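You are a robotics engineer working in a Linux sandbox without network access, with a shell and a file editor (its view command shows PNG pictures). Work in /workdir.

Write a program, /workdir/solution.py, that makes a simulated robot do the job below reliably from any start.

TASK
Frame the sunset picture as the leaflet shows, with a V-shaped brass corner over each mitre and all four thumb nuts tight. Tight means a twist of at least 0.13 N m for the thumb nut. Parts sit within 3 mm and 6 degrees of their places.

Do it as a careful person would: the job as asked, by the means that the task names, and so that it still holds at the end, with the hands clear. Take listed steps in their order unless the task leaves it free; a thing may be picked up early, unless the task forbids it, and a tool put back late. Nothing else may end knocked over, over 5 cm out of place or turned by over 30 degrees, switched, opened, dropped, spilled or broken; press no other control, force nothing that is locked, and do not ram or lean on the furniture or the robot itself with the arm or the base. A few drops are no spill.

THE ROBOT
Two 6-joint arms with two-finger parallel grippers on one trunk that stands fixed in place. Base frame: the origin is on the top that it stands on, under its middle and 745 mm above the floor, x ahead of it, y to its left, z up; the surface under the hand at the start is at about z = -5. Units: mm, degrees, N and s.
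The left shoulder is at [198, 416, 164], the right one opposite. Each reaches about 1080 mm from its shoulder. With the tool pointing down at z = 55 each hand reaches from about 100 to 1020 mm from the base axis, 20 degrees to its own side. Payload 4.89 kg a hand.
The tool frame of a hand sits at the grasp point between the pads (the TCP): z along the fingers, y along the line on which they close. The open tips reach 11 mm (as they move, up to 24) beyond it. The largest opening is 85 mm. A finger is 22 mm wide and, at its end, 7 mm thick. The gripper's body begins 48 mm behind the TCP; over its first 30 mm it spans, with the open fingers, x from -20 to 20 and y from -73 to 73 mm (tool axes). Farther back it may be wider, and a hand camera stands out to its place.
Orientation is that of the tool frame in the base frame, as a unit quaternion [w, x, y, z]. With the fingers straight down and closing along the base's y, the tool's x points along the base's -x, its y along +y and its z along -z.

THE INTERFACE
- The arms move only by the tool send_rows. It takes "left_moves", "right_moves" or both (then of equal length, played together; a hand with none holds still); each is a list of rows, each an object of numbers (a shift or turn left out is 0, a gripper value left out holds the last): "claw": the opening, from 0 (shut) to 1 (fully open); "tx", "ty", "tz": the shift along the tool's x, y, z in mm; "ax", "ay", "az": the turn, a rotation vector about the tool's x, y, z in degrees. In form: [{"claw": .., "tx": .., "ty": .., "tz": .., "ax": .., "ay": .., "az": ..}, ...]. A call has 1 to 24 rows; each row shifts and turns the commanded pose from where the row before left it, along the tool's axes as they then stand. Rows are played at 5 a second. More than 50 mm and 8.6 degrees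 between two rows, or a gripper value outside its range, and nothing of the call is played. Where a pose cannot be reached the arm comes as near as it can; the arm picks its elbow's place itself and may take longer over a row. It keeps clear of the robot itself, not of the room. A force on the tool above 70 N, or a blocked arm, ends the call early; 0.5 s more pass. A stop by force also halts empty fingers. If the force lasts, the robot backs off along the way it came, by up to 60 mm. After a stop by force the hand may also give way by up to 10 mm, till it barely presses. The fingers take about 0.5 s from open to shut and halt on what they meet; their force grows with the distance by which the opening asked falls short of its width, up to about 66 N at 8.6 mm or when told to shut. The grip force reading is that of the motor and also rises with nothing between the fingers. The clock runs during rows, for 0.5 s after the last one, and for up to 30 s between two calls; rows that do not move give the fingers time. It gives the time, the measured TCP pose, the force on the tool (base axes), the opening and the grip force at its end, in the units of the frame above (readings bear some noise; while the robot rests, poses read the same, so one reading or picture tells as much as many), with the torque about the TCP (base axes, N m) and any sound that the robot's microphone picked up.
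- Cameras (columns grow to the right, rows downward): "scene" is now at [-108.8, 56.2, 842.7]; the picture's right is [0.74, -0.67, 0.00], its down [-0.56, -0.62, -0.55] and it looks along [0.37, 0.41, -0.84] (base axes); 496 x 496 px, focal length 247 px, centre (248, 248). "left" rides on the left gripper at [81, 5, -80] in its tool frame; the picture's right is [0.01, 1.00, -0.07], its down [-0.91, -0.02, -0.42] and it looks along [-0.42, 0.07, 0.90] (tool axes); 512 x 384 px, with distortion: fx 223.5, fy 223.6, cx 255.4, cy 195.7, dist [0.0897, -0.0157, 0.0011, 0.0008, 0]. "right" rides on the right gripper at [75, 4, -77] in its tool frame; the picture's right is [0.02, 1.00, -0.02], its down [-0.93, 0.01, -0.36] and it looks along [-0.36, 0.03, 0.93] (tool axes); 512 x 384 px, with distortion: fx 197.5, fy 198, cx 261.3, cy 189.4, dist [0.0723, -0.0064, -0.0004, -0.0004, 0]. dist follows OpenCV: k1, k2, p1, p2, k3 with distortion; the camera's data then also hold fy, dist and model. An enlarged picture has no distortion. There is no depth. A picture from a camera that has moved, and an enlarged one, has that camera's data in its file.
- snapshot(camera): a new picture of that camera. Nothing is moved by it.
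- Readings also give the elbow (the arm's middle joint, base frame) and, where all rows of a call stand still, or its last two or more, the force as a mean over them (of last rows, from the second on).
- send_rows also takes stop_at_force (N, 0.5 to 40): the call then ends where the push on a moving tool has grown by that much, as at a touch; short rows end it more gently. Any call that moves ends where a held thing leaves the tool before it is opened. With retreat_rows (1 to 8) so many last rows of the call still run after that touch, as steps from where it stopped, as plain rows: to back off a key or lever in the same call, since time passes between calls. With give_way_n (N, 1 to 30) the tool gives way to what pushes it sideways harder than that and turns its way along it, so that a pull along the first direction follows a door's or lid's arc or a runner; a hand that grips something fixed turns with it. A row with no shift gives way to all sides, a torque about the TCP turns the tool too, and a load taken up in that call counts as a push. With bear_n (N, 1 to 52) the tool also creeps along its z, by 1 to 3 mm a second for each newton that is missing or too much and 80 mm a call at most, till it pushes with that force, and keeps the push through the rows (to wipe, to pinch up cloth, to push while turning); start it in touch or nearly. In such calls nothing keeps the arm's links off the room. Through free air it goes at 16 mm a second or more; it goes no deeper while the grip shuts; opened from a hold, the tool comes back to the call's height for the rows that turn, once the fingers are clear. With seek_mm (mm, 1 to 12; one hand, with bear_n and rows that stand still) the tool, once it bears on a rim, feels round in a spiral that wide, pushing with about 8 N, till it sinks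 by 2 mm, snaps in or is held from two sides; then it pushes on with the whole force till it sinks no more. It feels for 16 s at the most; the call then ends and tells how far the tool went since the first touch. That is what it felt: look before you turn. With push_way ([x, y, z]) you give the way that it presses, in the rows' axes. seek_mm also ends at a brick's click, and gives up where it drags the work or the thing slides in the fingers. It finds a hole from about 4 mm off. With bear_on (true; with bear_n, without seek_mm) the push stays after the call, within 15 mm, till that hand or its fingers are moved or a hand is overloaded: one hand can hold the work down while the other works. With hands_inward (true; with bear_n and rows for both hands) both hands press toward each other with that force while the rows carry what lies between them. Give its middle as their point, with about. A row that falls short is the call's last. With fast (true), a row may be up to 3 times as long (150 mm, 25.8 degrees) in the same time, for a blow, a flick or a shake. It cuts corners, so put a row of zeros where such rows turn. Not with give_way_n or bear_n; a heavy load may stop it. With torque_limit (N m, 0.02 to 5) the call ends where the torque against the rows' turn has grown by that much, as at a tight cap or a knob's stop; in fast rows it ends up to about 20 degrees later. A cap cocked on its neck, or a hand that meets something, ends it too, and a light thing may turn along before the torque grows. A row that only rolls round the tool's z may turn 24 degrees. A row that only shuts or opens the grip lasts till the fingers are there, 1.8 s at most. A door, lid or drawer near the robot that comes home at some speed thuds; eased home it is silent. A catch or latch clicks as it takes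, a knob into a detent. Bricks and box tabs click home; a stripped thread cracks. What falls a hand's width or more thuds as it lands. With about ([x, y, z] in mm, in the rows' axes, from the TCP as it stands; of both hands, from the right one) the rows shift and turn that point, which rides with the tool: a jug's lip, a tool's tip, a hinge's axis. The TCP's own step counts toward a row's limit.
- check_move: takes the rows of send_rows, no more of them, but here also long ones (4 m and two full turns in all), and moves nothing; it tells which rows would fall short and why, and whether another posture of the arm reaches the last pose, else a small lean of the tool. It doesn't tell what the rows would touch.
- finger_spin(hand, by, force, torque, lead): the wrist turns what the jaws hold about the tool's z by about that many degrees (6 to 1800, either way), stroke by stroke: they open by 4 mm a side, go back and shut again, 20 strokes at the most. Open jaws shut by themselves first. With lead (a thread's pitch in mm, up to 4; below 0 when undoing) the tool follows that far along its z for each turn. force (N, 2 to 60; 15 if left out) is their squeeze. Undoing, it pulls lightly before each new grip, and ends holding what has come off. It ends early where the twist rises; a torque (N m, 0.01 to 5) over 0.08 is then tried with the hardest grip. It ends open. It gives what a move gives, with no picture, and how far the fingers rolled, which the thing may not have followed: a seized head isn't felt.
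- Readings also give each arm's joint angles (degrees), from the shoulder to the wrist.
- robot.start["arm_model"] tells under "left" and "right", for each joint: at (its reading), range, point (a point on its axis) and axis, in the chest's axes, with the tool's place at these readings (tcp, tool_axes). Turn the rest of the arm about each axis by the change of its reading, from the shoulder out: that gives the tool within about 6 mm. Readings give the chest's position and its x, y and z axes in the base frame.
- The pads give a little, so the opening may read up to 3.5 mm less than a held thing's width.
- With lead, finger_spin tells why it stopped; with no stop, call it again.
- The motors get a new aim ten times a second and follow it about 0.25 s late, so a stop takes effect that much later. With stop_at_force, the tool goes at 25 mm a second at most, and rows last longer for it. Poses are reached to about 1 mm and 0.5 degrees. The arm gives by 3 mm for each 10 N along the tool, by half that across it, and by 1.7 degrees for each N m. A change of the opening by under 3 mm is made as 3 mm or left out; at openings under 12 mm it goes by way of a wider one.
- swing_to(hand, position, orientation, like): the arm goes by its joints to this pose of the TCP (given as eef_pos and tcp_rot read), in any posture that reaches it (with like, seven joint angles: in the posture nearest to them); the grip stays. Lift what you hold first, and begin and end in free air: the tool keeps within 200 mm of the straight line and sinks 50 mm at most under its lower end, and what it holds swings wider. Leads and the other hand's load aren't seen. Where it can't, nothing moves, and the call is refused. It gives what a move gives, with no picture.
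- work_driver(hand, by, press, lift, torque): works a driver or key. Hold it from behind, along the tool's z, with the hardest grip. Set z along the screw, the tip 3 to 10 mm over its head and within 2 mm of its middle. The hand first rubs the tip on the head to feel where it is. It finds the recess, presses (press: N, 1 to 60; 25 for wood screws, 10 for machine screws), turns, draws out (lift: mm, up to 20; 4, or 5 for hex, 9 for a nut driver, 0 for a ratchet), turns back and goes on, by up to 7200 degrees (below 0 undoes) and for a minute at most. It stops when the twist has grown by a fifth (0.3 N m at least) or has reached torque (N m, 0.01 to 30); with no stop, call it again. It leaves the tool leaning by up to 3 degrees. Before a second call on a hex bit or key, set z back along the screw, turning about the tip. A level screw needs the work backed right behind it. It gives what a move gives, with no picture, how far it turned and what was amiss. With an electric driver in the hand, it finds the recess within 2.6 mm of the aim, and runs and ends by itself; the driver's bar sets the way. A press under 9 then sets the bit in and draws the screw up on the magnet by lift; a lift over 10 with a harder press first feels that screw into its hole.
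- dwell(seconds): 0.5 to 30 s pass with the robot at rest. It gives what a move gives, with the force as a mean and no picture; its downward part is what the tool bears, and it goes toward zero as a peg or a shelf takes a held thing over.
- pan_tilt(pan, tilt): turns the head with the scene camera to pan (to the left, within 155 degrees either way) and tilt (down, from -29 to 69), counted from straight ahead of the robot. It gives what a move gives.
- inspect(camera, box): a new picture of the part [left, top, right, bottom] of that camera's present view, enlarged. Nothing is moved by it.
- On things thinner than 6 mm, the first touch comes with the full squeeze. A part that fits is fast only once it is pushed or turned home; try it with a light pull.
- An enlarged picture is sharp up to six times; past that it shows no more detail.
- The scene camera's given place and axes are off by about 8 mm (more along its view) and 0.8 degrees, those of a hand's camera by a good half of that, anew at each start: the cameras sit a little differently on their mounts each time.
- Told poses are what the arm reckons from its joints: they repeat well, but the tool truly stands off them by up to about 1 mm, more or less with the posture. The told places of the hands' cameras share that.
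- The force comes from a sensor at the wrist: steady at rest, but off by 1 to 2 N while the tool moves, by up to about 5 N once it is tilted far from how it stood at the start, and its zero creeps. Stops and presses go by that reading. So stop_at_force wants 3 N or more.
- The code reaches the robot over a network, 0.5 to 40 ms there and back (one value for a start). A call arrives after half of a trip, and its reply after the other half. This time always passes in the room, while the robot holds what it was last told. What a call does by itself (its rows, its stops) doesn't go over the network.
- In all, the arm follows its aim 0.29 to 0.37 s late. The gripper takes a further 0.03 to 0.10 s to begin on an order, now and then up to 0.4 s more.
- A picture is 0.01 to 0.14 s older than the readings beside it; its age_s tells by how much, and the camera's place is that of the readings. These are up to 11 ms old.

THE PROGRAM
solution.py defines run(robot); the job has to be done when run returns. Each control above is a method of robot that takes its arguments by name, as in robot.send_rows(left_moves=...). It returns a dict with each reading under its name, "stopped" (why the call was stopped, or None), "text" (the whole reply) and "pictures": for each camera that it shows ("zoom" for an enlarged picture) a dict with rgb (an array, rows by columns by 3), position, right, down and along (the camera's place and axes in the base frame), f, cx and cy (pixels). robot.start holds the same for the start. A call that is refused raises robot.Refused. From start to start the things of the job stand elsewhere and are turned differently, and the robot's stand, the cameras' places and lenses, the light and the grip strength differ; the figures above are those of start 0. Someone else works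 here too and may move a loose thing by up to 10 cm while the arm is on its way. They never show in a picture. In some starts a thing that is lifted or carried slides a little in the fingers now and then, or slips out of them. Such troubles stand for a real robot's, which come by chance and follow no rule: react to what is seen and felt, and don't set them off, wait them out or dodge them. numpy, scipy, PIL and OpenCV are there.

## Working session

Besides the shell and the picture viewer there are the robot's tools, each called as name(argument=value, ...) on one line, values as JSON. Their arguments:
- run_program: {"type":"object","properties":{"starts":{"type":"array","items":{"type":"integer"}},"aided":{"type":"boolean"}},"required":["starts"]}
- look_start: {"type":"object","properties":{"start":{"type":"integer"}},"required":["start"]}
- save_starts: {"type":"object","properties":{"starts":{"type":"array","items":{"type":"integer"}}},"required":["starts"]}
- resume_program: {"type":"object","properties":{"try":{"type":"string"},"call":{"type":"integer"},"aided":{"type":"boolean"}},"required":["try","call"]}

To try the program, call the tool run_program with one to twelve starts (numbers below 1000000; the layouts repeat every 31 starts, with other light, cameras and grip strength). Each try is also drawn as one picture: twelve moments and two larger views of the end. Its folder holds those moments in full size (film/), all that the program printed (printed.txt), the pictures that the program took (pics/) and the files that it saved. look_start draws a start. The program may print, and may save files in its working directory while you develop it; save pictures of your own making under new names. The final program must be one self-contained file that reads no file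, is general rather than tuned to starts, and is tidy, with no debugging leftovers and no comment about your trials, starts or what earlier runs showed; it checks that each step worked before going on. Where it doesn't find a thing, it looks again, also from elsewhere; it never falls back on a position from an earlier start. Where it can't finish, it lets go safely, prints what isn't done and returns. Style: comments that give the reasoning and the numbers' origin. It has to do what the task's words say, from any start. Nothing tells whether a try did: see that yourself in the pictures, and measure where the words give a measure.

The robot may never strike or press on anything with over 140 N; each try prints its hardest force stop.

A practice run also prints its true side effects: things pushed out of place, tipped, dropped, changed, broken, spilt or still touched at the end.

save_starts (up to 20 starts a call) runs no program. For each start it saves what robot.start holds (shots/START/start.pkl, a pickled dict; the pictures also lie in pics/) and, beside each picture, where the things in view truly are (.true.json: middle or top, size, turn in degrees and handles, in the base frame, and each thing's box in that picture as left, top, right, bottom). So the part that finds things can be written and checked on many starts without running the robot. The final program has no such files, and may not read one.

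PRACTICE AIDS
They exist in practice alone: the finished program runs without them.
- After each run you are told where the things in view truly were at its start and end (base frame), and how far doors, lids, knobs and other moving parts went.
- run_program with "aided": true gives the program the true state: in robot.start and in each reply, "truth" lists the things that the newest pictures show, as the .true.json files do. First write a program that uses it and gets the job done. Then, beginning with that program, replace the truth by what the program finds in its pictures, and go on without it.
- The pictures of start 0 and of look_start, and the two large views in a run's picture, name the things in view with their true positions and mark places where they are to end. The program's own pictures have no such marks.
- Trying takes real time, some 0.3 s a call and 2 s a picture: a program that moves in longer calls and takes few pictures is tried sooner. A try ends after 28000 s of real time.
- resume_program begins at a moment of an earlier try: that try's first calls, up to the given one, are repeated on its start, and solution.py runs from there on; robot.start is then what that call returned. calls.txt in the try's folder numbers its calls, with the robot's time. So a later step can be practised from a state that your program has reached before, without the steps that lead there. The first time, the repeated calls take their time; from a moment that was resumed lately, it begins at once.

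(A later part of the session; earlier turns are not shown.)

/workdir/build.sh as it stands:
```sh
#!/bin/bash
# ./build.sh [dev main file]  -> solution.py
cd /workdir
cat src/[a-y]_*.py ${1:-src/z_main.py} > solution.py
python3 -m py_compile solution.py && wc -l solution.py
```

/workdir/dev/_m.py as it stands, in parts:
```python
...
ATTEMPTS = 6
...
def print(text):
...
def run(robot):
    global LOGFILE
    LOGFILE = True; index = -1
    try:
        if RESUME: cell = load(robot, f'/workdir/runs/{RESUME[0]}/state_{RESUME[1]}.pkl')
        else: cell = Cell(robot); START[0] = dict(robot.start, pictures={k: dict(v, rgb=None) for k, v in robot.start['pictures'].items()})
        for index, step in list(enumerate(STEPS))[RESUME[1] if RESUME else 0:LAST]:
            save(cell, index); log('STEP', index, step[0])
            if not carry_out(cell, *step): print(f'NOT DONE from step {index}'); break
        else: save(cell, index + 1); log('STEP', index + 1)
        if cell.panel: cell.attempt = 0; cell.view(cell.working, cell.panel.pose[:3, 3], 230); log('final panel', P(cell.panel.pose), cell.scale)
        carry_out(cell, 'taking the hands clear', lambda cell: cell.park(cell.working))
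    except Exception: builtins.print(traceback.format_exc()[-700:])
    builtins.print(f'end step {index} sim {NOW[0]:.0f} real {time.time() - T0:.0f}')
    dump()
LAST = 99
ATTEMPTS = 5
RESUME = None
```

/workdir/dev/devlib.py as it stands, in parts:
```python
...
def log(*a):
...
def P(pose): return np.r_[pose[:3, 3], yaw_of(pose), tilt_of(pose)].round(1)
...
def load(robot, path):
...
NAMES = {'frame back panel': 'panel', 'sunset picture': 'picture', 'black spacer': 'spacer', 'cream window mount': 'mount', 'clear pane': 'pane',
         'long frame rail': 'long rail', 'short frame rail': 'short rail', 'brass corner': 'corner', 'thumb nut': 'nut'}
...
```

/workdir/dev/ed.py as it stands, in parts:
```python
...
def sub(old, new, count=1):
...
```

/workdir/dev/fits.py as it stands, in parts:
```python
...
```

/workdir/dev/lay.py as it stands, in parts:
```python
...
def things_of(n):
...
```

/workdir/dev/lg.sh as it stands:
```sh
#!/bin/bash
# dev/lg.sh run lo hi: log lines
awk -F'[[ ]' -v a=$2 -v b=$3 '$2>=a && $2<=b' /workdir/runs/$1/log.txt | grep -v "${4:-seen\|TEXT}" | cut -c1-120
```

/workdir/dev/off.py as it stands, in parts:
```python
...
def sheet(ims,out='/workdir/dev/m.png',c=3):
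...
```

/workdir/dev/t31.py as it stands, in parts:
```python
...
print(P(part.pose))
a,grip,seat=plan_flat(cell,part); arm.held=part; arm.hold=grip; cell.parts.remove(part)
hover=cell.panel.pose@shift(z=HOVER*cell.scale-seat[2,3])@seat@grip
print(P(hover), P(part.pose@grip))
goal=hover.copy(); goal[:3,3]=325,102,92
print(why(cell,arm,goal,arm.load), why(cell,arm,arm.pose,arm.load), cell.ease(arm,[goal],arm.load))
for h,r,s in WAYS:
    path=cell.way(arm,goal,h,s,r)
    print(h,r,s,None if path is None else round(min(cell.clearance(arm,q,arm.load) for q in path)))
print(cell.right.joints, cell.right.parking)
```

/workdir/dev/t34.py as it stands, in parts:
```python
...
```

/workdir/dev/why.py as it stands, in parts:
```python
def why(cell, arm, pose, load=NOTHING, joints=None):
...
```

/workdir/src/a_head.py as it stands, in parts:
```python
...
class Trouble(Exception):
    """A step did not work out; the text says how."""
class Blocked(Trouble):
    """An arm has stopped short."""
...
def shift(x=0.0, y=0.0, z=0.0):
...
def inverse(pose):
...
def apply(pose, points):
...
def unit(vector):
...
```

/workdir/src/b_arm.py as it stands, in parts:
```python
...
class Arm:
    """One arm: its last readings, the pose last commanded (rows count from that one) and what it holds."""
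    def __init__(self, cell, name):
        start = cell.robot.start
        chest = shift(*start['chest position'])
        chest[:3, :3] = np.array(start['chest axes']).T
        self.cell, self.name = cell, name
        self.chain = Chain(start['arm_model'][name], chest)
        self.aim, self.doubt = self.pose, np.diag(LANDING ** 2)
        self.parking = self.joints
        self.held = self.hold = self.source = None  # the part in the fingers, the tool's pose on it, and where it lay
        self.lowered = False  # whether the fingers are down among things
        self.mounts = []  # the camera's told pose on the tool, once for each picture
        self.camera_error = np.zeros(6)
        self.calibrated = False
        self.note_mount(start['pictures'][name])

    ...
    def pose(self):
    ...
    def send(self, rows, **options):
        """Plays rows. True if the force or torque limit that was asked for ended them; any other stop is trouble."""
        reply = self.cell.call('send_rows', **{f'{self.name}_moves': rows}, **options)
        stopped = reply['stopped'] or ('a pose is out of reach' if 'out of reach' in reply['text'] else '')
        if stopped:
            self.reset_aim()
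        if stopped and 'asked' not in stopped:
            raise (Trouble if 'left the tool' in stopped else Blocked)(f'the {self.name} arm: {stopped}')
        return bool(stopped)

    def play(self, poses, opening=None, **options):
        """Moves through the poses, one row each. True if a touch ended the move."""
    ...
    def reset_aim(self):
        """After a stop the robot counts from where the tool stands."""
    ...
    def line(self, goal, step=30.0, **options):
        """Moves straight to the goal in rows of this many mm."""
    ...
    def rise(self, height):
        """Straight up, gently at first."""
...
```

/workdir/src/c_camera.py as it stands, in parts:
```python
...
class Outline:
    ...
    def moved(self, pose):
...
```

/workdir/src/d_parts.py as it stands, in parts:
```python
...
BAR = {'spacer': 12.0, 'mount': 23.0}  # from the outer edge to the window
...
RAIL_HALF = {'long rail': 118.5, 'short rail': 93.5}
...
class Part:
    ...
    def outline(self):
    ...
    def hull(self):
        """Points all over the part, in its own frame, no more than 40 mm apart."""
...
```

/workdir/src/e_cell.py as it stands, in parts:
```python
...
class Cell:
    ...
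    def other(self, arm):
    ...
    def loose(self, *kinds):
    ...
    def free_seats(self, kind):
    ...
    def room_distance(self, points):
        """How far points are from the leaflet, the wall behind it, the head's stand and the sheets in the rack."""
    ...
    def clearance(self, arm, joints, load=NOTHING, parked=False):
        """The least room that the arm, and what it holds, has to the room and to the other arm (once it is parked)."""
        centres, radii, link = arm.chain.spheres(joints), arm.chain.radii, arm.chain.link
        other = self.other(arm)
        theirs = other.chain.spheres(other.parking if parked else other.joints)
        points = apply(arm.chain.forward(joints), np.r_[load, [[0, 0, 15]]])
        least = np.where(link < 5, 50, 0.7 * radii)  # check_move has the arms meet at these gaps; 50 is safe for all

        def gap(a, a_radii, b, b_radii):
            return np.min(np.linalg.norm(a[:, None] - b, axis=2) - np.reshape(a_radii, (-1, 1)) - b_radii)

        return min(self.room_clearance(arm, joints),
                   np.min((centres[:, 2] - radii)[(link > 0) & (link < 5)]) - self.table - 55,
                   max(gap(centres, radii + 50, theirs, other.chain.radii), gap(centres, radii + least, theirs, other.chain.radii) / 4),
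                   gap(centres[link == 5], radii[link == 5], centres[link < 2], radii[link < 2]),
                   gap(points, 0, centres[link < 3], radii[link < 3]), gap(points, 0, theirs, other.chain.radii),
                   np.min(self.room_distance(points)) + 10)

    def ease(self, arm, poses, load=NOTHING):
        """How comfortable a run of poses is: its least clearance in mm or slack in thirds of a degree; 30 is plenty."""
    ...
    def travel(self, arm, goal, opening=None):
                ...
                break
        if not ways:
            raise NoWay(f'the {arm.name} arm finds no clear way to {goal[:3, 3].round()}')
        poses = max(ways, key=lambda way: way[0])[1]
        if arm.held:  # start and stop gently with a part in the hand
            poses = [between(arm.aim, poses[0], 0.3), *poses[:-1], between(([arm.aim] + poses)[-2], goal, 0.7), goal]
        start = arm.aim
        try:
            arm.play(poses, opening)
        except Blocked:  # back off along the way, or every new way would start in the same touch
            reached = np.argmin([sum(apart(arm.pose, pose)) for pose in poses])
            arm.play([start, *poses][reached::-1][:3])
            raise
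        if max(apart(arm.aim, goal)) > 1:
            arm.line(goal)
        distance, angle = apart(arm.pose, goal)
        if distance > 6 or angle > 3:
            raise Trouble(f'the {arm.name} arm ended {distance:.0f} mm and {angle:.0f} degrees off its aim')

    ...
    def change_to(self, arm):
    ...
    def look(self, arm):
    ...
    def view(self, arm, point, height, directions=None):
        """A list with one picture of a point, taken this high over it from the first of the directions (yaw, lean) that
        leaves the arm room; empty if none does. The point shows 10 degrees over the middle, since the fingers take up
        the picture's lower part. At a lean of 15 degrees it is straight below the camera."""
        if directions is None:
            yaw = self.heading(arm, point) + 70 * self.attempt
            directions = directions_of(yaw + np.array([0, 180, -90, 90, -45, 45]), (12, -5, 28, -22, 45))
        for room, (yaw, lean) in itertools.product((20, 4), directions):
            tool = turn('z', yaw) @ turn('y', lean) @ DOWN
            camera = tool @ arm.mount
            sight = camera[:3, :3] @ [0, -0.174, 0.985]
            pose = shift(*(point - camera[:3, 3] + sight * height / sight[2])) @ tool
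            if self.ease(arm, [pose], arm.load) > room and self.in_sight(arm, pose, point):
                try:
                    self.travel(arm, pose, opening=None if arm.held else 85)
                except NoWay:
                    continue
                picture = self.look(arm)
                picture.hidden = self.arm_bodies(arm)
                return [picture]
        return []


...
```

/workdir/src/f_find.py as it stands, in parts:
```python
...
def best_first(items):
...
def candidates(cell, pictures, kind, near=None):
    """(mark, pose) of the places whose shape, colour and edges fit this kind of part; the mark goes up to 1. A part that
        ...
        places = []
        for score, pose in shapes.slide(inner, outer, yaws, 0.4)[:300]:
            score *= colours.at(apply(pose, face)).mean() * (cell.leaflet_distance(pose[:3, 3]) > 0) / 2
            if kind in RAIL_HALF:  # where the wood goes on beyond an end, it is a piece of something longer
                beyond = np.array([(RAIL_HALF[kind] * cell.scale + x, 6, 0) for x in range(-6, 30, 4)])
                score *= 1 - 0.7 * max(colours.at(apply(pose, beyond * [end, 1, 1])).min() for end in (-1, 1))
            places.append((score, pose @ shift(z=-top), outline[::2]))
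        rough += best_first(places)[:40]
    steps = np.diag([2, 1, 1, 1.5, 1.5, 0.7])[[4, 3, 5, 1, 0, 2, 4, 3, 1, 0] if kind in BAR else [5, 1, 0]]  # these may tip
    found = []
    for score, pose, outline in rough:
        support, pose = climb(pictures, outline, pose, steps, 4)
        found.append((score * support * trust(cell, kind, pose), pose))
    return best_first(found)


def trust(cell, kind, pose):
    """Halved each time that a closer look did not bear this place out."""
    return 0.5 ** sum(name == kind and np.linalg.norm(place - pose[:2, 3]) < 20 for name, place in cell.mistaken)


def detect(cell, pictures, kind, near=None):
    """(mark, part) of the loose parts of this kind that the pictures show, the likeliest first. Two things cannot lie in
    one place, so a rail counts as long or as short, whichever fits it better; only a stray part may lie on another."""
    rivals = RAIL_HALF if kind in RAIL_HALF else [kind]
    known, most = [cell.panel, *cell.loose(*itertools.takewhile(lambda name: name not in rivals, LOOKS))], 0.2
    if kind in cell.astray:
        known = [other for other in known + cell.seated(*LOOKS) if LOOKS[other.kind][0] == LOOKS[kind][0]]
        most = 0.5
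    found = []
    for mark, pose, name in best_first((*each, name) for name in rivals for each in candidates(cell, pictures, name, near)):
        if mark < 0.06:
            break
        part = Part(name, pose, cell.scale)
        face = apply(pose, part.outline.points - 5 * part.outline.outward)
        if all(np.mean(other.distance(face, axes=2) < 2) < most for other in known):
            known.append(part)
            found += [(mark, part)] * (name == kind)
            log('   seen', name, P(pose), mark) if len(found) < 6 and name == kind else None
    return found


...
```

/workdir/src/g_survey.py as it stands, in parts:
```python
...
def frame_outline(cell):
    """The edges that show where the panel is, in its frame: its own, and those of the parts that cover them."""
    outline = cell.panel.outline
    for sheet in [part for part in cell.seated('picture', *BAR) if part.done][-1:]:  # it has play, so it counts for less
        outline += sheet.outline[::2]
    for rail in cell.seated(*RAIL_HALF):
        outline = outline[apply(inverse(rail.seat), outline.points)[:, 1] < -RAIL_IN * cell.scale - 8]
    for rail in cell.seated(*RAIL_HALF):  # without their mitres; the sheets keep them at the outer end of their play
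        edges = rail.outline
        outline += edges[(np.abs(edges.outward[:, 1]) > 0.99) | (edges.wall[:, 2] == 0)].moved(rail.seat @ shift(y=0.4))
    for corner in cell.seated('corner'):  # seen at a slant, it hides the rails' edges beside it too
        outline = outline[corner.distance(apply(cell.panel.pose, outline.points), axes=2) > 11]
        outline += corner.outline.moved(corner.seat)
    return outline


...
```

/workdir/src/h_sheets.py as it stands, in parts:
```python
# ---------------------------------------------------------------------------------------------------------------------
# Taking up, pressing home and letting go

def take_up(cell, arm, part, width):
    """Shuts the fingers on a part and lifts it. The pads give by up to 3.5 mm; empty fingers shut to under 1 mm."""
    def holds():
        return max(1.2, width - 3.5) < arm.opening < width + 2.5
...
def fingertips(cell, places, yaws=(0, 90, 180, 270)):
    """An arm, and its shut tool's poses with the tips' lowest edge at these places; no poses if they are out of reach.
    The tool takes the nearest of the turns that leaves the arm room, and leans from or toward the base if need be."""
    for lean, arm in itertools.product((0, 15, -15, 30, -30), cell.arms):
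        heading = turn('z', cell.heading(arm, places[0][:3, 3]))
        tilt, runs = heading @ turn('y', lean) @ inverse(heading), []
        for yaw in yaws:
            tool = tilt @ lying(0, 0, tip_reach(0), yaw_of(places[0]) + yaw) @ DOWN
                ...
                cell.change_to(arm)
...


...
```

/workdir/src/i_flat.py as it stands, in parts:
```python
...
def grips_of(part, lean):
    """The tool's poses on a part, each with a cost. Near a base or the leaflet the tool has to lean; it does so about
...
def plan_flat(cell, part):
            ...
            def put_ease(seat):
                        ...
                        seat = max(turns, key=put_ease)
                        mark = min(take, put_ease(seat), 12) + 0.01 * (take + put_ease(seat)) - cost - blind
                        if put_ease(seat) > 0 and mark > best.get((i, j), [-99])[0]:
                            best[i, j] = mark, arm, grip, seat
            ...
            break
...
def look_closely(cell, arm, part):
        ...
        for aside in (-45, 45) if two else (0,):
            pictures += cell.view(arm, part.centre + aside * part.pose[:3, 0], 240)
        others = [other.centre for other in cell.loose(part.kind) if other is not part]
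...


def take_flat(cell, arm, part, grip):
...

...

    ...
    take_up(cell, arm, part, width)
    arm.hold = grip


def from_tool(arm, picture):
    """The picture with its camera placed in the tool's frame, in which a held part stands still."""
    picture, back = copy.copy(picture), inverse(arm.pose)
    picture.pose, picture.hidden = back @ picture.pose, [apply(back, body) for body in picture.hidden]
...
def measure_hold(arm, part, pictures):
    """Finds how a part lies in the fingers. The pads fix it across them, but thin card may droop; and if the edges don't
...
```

```bash
cd /workdir && dev/lg.sh 036_start124 470 500 | grep -v TEXT| cut -c1-130; dev/lg.sh 036_start124 533 560 | grep -v TEXT| cut -c1-130; dev/lg.sh 036_start173 557 575 | grep -v TEXT| cut -c1-130; python3 dev/pp.py 036_start124 t "short" 280 352 | cut -c1-150
```

```text
[471 737s] grip corner 18.7 18.34
[473 744s] Trouble with a brass corner: the left arm: stopped in row 24 (left hand): the held thing left the tool; the c
[474 745s] plan corner left lean 0 [12.6  12.48]
[487 759s] measure corner [-0.43 -0.3  -0.3   0.    0.    0.25] 1.0
[487 759s] plan corner left lean 0 [12.6  12.48]
[491 768s] measure corner [-0.04 -0.29  0.2   0.    0.    0.09] 0.96
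[495 771s] measure corner [-0.2   0.04 -0.01 -0.   -0.   -0.05] 0.95
[497 778s] grip corner 18.7 18.34
[533 895s] grip corner 18.7 18.34
[535 899s] Trouble with a brass corner: the left arm: stopped in row 7 (left hand): the held thing left the tool; the co
[536 900s] plan corner left lean 0 [12.45]
[549 913s] measure corner [ 0.42 -0.01 -0.33  0.    0.   -0.37] 1.0
[549 913s] plan corner left lean 0 [12.48]
[553 918s] measure corner [-0.14 -0.33  0.07 -0.    0.   -0.03] 0.98
[557 921s] measure corner [ 0.19 -0.01  0.28 -0.   -0.    0.03] 0.99
[559 925s] grip corner 19.2 18.34
[557 1006s] grip corner 19.1 18.76
[559 1009s] Trouble with a brass corner: the right arm: stopped in row 1 (right hand): the held thing left the tool; the
[560 1010s] plan corner right lean 30 [2.6]
[567 1019s] measure corner [ 1.52 -0.49 -1.07  0.   -0.   -2.09] 1.0
[567 1019s] rescue corner False 3.0
[573 1033s] spot [151.   41.1  -0.4  -4.6   0. ] 0.99
289 [((269, 488, 7), -172, 0), ((282, 366, 7), 6, 0)]
313 [((282, 366, 7), 6, 0), ((379, 511, 7), -148, 0)]
328 [((250, 722, 79), 178, 0), ((282, 366, 7), 6, 0)]
331 [((215, 772, 78), 178, 0), ((282, 366, 7), 6, 0)]
344 [((216, 771, 21), 178, 0), ((282, 366, 7), 6, 0)]
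347 [((282, 366, 7), 6, 0)]
```

```bash
cd /workdir && cp dev/m.png /tmp/m1.png; python3 dev/pp.py 036_start124 t "corner" 465 560 | cut -c1-170;  dev/lg.sh 036_start173 573 620 | grep -v TEXT| cut -c1-130; grep "^\[46[0-9]" runs/036_start183/log.txt | grep seen; python3 dev/pp.py 036_start183 t corner 462 470|cut -c1-170; python3 dev/fits.py 036_start183 467; cp dev/m.png /tmp/m2.png; python3 dev/pp.py 036_start183 463 466; cp dev/m.png /tmp/m3.png; python3 - <<'E'
import cv2,numpy as np
a=cv2.imread('/tmp/m1.png');b=cv2.imread('/tmp/m2.png');c=cv2.imread('/tmp/m3.png')
b=cv2.resize(b,(512,384))
cv2.imwrite('/workdir/dev/m.png',np.vstack([np.hstack([a[:384,:512],a[384:,:512],b*0]),np.hstack([c,b])]))
E
```

```text
477 [((173, 787, 35), -69, 0), ((356, 663, 35), 111, 0), ((365, 510, -3), 83, 0), ((393, 258, 10), 91, 0)]
490 [((173, 787, 35), -69, 0), ((356, 663, 35), 111, 0), ((362, 244, 2), -73, 0), ((365, 510, -3), 83, 0), ((393, 258, 10), 91, 0)]
501 [((173, 787, 35), -69, 0), ((220, 760, 69), -159, 0), ((356, 663, 35), 111, 0), ((393, 258, 10), 91, 0)]
505 [((173, 787, 35), -69, 0), ((243, 814, 68), -159, 0), ((356, 663, 35), 111, 0), ((393, 258, 10), 91, 0)]
516 [((173, 787, 35), -69, 0), ((293, 832, 35), -159, 0), ((356, 663, 35), 111, 0), ((393, 258, 10), 91, 0)]
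519 [((173, 787, 35), -69, 0), ((293, 832, 35), -159, 0), ((356, 663, 35), 111, 0), ((362, 244, 2), -73, 0), ((393, 258, 10), 91, 0)]
539 [((173, 787, 35), -69, 0), ((293, 832, 35), -159, 0), ((356, 663, 35), 111, 0), ((375, 363, -3), 75, 0)]
542 [((173, 787, 35), -69, 0), ((293, 832, 35), -159, 0), ((356, 663, 35), 111, 0), ((366, 244, 2), -73, 0), ((375, 363, -3), 75, 0)]
[573 1033s] spot [151.   41.1  -0.4  -4.6   0. ] 0.99
[578 1054s] straddle corner 17.81 9.88
[579 1056s] grip corner 19.1 19.1
[585 1087s] plan corner right lean 0 [12.6]
[592 1126s] measure corner [ 0.16  0.01 -0.49 -0.   -0.   -0.66] 1.0
[592 1126s] plan corner right lean 0 [12.6]
[596 1136s] measure corner [0.25 0.15 0.43 0.   0.   0.08] 1.0
[600 1139s] measure corner [-0.01  0.08  0.1   0.    0.   -0.06] 1.0
[602 1143s] grip corner 19.1 18.76
[611 1153s] panel [-0.65  0.29 -0.11] 0.91
[612 1153s] stud [ 0.35 -0.25] 0.63
[613 1156s] in hand [ 0.25  0.12  0.04 -0.01  0.08  0.1 ] 0.99
[615 1160s] short 0.47 [0.2 0.5 1.3]
[620 1166s] panel [0.99 0.17 0.1 ] 0.78
[620 1166s] seat corner [ 0.42  0.97 -0.27] 0.69
[620 1166s] Done: a brass corner.
[620 1166s] STEP 16 a thumb nut
[466 791s]    seen corner [ 264.7 -399.3    7.8   61.9    0. ] 0.07
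```

View /workdir/dev/m.png

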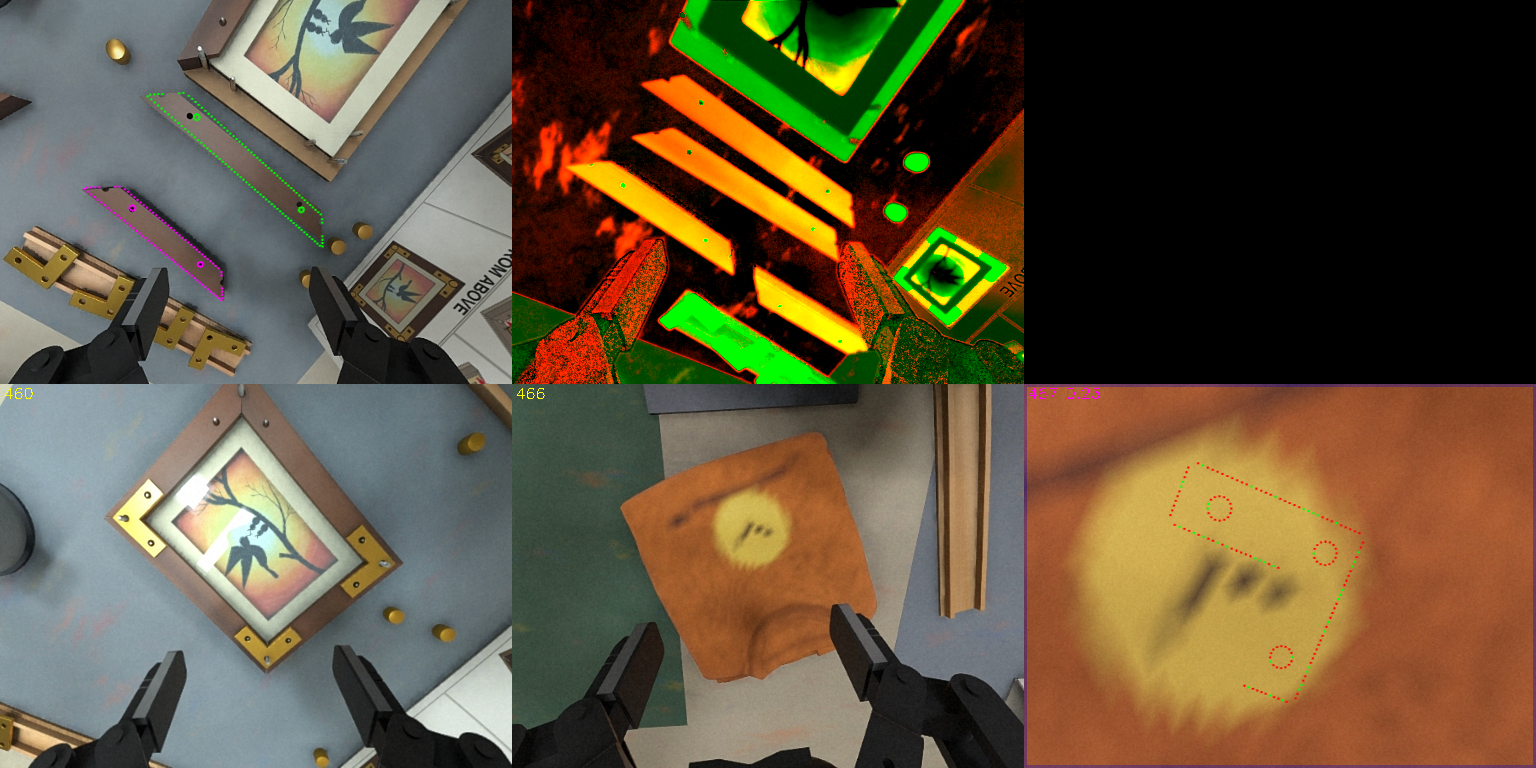

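```bash
cd /workdir && export OMP_NUM_THREADS=1 OPENBLAS_NUM_THREADS=1; ev(){ (python3 dev/t35.py 0 > /tmp/a0 & python3 dev/t35.py 1 > /tmp/a1; wait); cat /tmp/a0 /tmp/a1 | awk '$4>0{n++; s+=$4; if($4<0.3)l++; if($5>m)m=$5} END{print n,s/n,l,m}'; python3 dev/t34.py | cut -c1-110; }
cat /tmp/new35 | awk '$4>0{n++; s+=$4; if($4<0.3)l++; if($5>m)m=$5} END{print n,s/n,l,m}'
python3 - <<'E'
exec(open('/workdir/dev/ed.py').read())
sub("if kind in BAR else [5, 1, 0]]","if kind in BAR else [1, 5, 0, 1, 5, 0]]")
E
ev
```

```text
63 0.443175 6 0.66
63 0.464444 2 0.66
036_start182 long rail [(0.22, [343.0, -24.8, 172.0]), (0.17, [347.3, -24.0, 171.3]), (0.14, [308.9, -29.1, -6
036_start182 short rail [(0.44, [306.9, -145.2, 169.4]), (0.16, [310.9, -21.2, 175.3]), (0.15, [366.8, -28.1, 
036_start148 long rail [(0.54, [337.3, 5.2, -178.6]), (0.38, [351.2, -38.5, -177.4]), (0.19, [263.2, -110.5, 1
036_start148 short rail [(0.42, [289.1, -111.6, 176.7]), (0.17, [323.3, -40.9, -177.4]), (0.14, [507.1, -139.1
```

```bash
cd /workdir && cat > dev/t36.py <<'E'
exec(open('/workdir/dev/lay.py').read()); exec(open('/workdir/dev/why.py').read())
import collections
print(collections.Counter(t['name'] for n in range(31) for t in things_of(n) if t['name'] not in NAMES))
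cell=load(None,'/workdir/runs/036_start134/state_9.pkl')
part=cell.loose('short rail')[0]; print(P(part.pose))
for arm in cell.arms:
  for lean in (0,15,30,45):
    o=[]
    for grip,cost in grips_of(part,lean):
        tool=part.pose@grip
        put=[round(cell.ease(arm,[cell.panel.pose@s[0]@grip],apply(inverse(grip),part.hull()))) for s in cell.free_seats('short rail')]
        o.append((round(float(cell.ease(arm,[tool,shift(z=70)@tool])),1),round(cost),put,why(cell,arm,tool)[1]))
    print(arm.name,lean,best_first(o)[:3])
E
python3 dev/t36.py
```

```text
Counter({'framing leaflet': 21, 'mount rest': 17, 'corner rest': 15, 'folded orange t-shirt': 9, 'light switch rocker': 9, 'door lever': 5})
[  38.9 -270.6    0.1    7.6    0. ]
left 0 [(0.6, 4, [30, 30], {'other': -32}), (0.6, 4, [30, 30], {'other': -32}), (0.5, 4, [30, 30], {'other': -32})]
left 15 [(2.3, 11, [30, 30], {'other': -25}), (2.3, 9, [30, 30], {'other': -25}), (2.1, 9, [30, 30], {'other': -26})]
left 30 [(3.6, 18, [30, 28], {'other': -20}), (3.6, 14, [30, 28], {'other': -20}), (3.3, 14, [30, 30], {'other': -21})]
left 45 [(4.7, 19, [7, 30], {'other': -16}), (2.4, 15, [22, 30], {'other': -25}), (1.0, 19, [30, 25], {'room': 5, 'other': -30})]
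right 0 [(-99.0, 0, [30, 30], {'slack': -69, 'self': -60}), (-99.0, 0, [30, 30], {'slack': -68, 'self': -22}), (-99.0, 4, [30, 30], {'slack': -64, 'self': -55})]
right 15 [(-99.0, 7, [30, 30], {'slack': -55, 'self': 0}), (-99.0, 5, [30, 30], {'slack': -33, 'self': -67}), (-99.0, 7, [30, 30], {'slack': -32, 'self': -34})]
right 30 [(-99.0, 14, [30, 30], {'slack': -55}), (-99.0, 10, [30, 30], {'slack': -9, 'self': -72}), (-99.0, 14, [30, 30], {'slack': -9, 'self': -17})]
right 45 [(-30.0, 19, [28, 30], {'self': -30}), (-47.7, 15, [30, 30], {'self': -48}), (-99.0, 15, [30, 23], {'slack': -32})]
```

```bash
cd /workdir && python3 - <<'E'
exec(open('/workdir/dev/ed.py').read())
sub("outline += sheet.outline[::2]","outline += sheet.outline[::2].moved(sheet.seat)")
sub("""        if directions is None:
            yaw = self.heading""","""        if arm is not self.working:
            self.change_to(arm)
        if directions is None:
            yaw = self.heading""")
sub("""    for lean, arm in itertools.product((0, 15, -15, 30, -30), cell.arms):
""","""    options = itertools.product((0, 15, -15, 30, -30), cell.arms)
    for lean, arm in sorted(options, key=lambda option: abs(option[0]) + 20 * (option[1] is not cell.working)):
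""")
# barred poses
sub("""        self.lowered = False  # whether""","""        self.barred = []  # joint angles at which the robot would not let the arm go on
        self.lowered = False  # whether""")
sub("""        stopped = reply['stopped'] or ('a pose is out of reach' if 'out of reach' in reply['text'] else '')
""","""        stopped = reply['stopped'] or ''
        if 'out of reach' in reply['text']:
            self.barred.append(self.joints)
            stopped = stopped or 'a pose is out of reach'
""")
sub("""                   gap(points, 0, centres[link < 3], radii[link < 3]), gap(points, 0, theirs, other.chain.radii),
                   np.min(self.room_distance(points)) + 10)""",
"""                   gap(points, 12, centres[link < 3], radii[link < 3]), gap(points, 0, theirs, other.chain.radii),
                   np.min(self.room_distance(points)) + 10, *(4 * np.abs(joints - other).max() - 12 for other in arm.barred))""")
sub("4 * np.abs(joints - other).max() - 12 for other in arm.barred","4 * np.abs(joints - stop).max() - 12 for stop in arm.barred")
sub("""                        mark = min(take, put_ease(seat), 12) + 0.01 * (take + put_ease(seat)) - cost - blind
                        if put_ease(seat) > 0 and""","""                        ease = min(take, put_ease(seat))
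                        mark = min(4 * ease - 9, ease, 12) + 0.01 * (take + put_ease(seat)) - cost - blind
                        if ease > 0 and""")
sub("""            arm.play(poses, opening)
        except Blocked:""","""            arm.play(poses, opening)
            if np.linalg.norm(arm.force) > 15:
                raise Blocked(f'the {arm.name} hand has met something')
        except Blocked:""")
sub("""    cell.parts.remove(part)
    arm.rise(40)
    if not holds():""","""    cell.parts.remove(part)
    spokes = [(point - each.chain.base)[:2] for point in apply(part.pose, part.hull()) for each in (cell.left, cell.right)]
    spoke = min(spokes, key=np.linalg.norm)
    if np.linalg.norm(spoke) < BULGE:
        arm.rise(7)
        arm.line(shift(*BULGE * unit(spoke) - spoke, 3) @ arm.aim, 6)
    arm.rise(40)
    if not holds():""")
sub("""# Taking up, pressing home and letting go
""","""# Taking up, pressing home and letting go

BULGE = 105.0  # an arm's base overhangs what lies closer to its axis than this, so that has to be drawn out first

""")
sub("""    arm.hold = grip


def from_tool""","""    arm.hold = grip
    if part.kind in BAR:  # if it has tipped, the way has to allow for its lowest corner
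        measure_hold(arm, part, [from_tool(arm, cell.look(arm))])


def from_tool""")
sub("""    return 0.5 ** sum(name == kind and np.linalg.norm(place - pose[:2, 3]) < 20 for name, place in cell.mistaken)""",
"""    kinds, reach = (RAIL_HALF, 35) if kind in RAIL_HALF else ([kind], 20)
    return 0.5 ** sum(name in kinds and np.linalg.norm(place - pose[:2, 3]) < reach for name, place in cell.mistaken)""")
sub("""    for mark, pose, name in best_first((*each, name) for name in rivals for each in candidates(cell, pictures, name, near)):
""","""    marks = [(mark * (1 if name == kind or near is None else 0.75), pose, name)  # a close look expects its own kind
             for name in rivals for mark, pose in candidates(cell, pictures, name, near)]
    for mark, pose, name in best_first(marks):
""")
sub("part.centre + aside * part.pose[:3, 0], 240)","part.centre + aside * part.pose[:3, int(part.kind in RAIL_HALF)], 240)")
E
grep -n "doubted" src/*.py
```

```text
src/d_parts.py:82:        self.doubted = False  # after a try with it has failed
src/i_flat.py:136:        part.pose, part.doubted = seen.pose, False
src/i_flat.py:288:        fallen = kind in cell.astray and kind not in BAR and (share < CLEARLY or part.doubted)
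src/i_flat.py:293:            part.doubted = True
src/i_flat.py:296:        part.doubted = False
src/k_fallen.py:134:    for _ in range(1 if height > 16.2 * s else 2 * part.doubted):
```

```bash
cd /workdir && cat > dev/t37.py <<'E'
import pickle,glob,os,re,numpy as np
for run in sorted(glob.glob('/workdir/runs/03[1-9]*')):
    if not os.path.exists(run+'/trace.pkl'): continue
    T=pickle.load(open(run+'/trace.pkl','rb')); D={t['call']:t for t in T}
    G=[(int(m[1]),m[2]) for m in re.finditer(r'\[(\d+) \d+s\] grip (.*?) \d',open(run+'/log.txt').read())]
    for t in T:
        if 'left the tool' in (t.get('stopped') or ''):
            g=[x for x in G if x[0]<=t['call']]
            if not g: continue
            c,k=g[-1]; h='left' if 'left_moves' in t['args'] else 'right'
            print(run[-12:],t['call'],k,'lift no',len(g),'calls after',t['call']-c,'dt',round(t['time']-D[c]['time'],1),np.subtract(t[h+'_eef_pos'],D[c][h+'_eef_pos']).round(),t['stopped'][11:18],'of',len(t['args'][h+'_moves']))
E
python3 dev/t37.py
```

```text
031_start102 217 long rail lift no 6 calls after 2 dt 3.0 [-1. 66. 68.] row 4 ( of 11
031_start102 231 long rail lift no 7 calls after 2 dt 3.1 [-10.  17.  68.] row 5 ( of 24
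031_start109 403 corner lift no 12 calls after 2 dt 2.2 [-0.  0. 40.] row 1 ( of 23
/031_start96 324 corner lift no 10 calls after 2 dt 5.2 [ 47. 152.  75.] row 14  of 24Traceback (most recent call last):
  File "/workdir/dev/t37.py", line 5, in <module>
    G=[(int(m[1]),m[2]) for m in re.finditer(r'\[(\d+) \d+s\] grip (.*?) \d',open(run+'/log.txt').read())]
                                                                             ~~~~^^^^^^^^^^^^^^^^
FileNotFoundError: [Errno 2] No such file or directory: '/workdir/runs/032_start102/log.txt'
```

```bash
cd /workdir && sed -i "s#if not os.path.exists(run+'/trace.pkl'): continue#if not os.path.exists(run+'/trace.pkl') or not os.path.exists(run+'/log.txt'): continue#" dev/t37.py && python3 dev/t37.py | tail -n +5
```

```text
034_start148 67 picture lift no 1 calls after 6 dt 8.5 [  16. -471.   23.] row 6 ( of 6
034_start154 63 picture lift no 1 calls after 1 dt 1.6 [ 0. -0. 40.] row 5 ( of 5
035_start124 199 long rail lift no 5 calls after 1 dt 1.8 [-0. -0. 40.] row 5 ( of 5
035_start134 314 long rail lift no 7 calls after 18 dt 36.3 [ 1.  2. 67.] row 15  of 17
035_start177 181 mount lift no 3 calls after 13 dt 33.1 [-0.  1. 25.] row 3 ( of 3
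035_start177 230 mount lift no 4 calls after 15 dt 28.5 [   5. -212.   22.] row 2 ( of 2
036_start124 106 spacer lift no 2 calls after 3 dt 8.4 [ 139. -265.   70.] row 4 ( of 4
036_start124 283 short rail lift no 8 calls after 1 dt 1.8 [ 0. -1. 40.] row 5 ( of 5
036_start124 473 corner lift no 14 calls after 2 dt 7.5 [146. 344.  63.] row 24  of 24
036_start124 535 corner lift no 16 calls after 2 dt 4.0 [-36. 165.  56.] row 7 ( of 14
036_start173 559 corner lift no 15 calls after 2 dt 2.6 [ 0. -0. 41.] row 1 ( of 16
036_start177 379 pane lift no 8 calls after 33 dt 91.4 [-185. -286.  113.] row 8 ( of 19
```

```bash
cd /workdir && cat > dev/inject.py <<'E'
# practice only: lets parts fall on purpose, to try the recovery
FUSE = [None]; RNG = [None]
_send, _take_up, _carry_out = Arm.send, take_up, carry_out
ARMED = [False]
def send(self, rows, **options):
    if self.held and FUSE[0] is not None and not options:
        k = int(max(0, FUSE[0]) / 0.2)
        if k < len(rows):
            FUSE[0] = None; was = self.opening
            rows = [dict(r) for r in rows[:k + 3]] + [{}] * max(0, k + 3 - len(rows)); rows[k]['claw'] = max(was + 5, 12.5) / 85
            _send(self, [r or {'tx': 0} for r in rows]); self.reset_aim(); log('DROPPED', self.held.kind, P(self.pose))
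            raise Trouble('dropped')
        FUSE[0] -= 0.2 * len(rows) + 0.5
    elif options: FUSE[0] = None
    return _send(self, rows, **options)
Arm.send = send
def take_up(cell, arm, part, width):
    if ARMED[0]: FUSE[0] = RNG[0].uniform(0.6, 5.0); ARMED[0] = False
    _take_up(cell, arm, part, width)
def carry_out(cell, name, *a):
    if RNG[0] is None: RNG[0] = np.random.default_rng(int(abs(sum(START[0]['pictures']['scene']['position'])) * 10) + SEED)
    ARMED[0] = RNG[0].random() < max([p for k, p in CHANCE.items() if k in name and 'find' not in name] or [0]); FUSE[0] = None
    ok = _carry_out(cell, name, *a)
    if not ok: print(f'FAILED {name}')
    return ok or any(k in name for k in GO_ON)
def tighten(cell, nut): nut.done = True
def print(text):
    log(text)
    if 'FAILED' in text or 'NOT' in text: builtins.print(f'[{CALLS[0]}]', text[:150], flush=True)
E
cat > dev/bi.sh <<'E'
#!/bin/bash
# dev/bi.sh "CHANCE dict" [last step] [seed]
cd /workdir; { cat src/z_main.py dev/devlib.py dev/tail.py dev/inject.py; echo "CHANCE = $1; LAST = ${2:-99}; SEED = ${3:-0}; GO_ON = (); ATTEMPTS = 5; RESUME = None"; } > dev/_m.py; ./build.sh dev/_m.py
E
chmod +x dev/bi.sh; sed -i 's/real {time.time() - T0:.0f}/real {time.time() - T0:.0f} cpu {time.process_time():.0f}/' dev/tail.py
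dev/bi.sh "dict(spacer=.3,mount=.3,rail=.4,corner=.4,nut=.6)"; python3 dev/sim.py 15 10
```

```text
2585 solution.py
15 16s 459 leaflet=22@1 sheet=76@1 arm=59@1 lllllllllrrrr ['17', '17']  missing n  
10 17s 514 leaflet=26@end sheet=19@0 arm=25@9 lllll1ll1rrrrrrr ['16', '17']    
```

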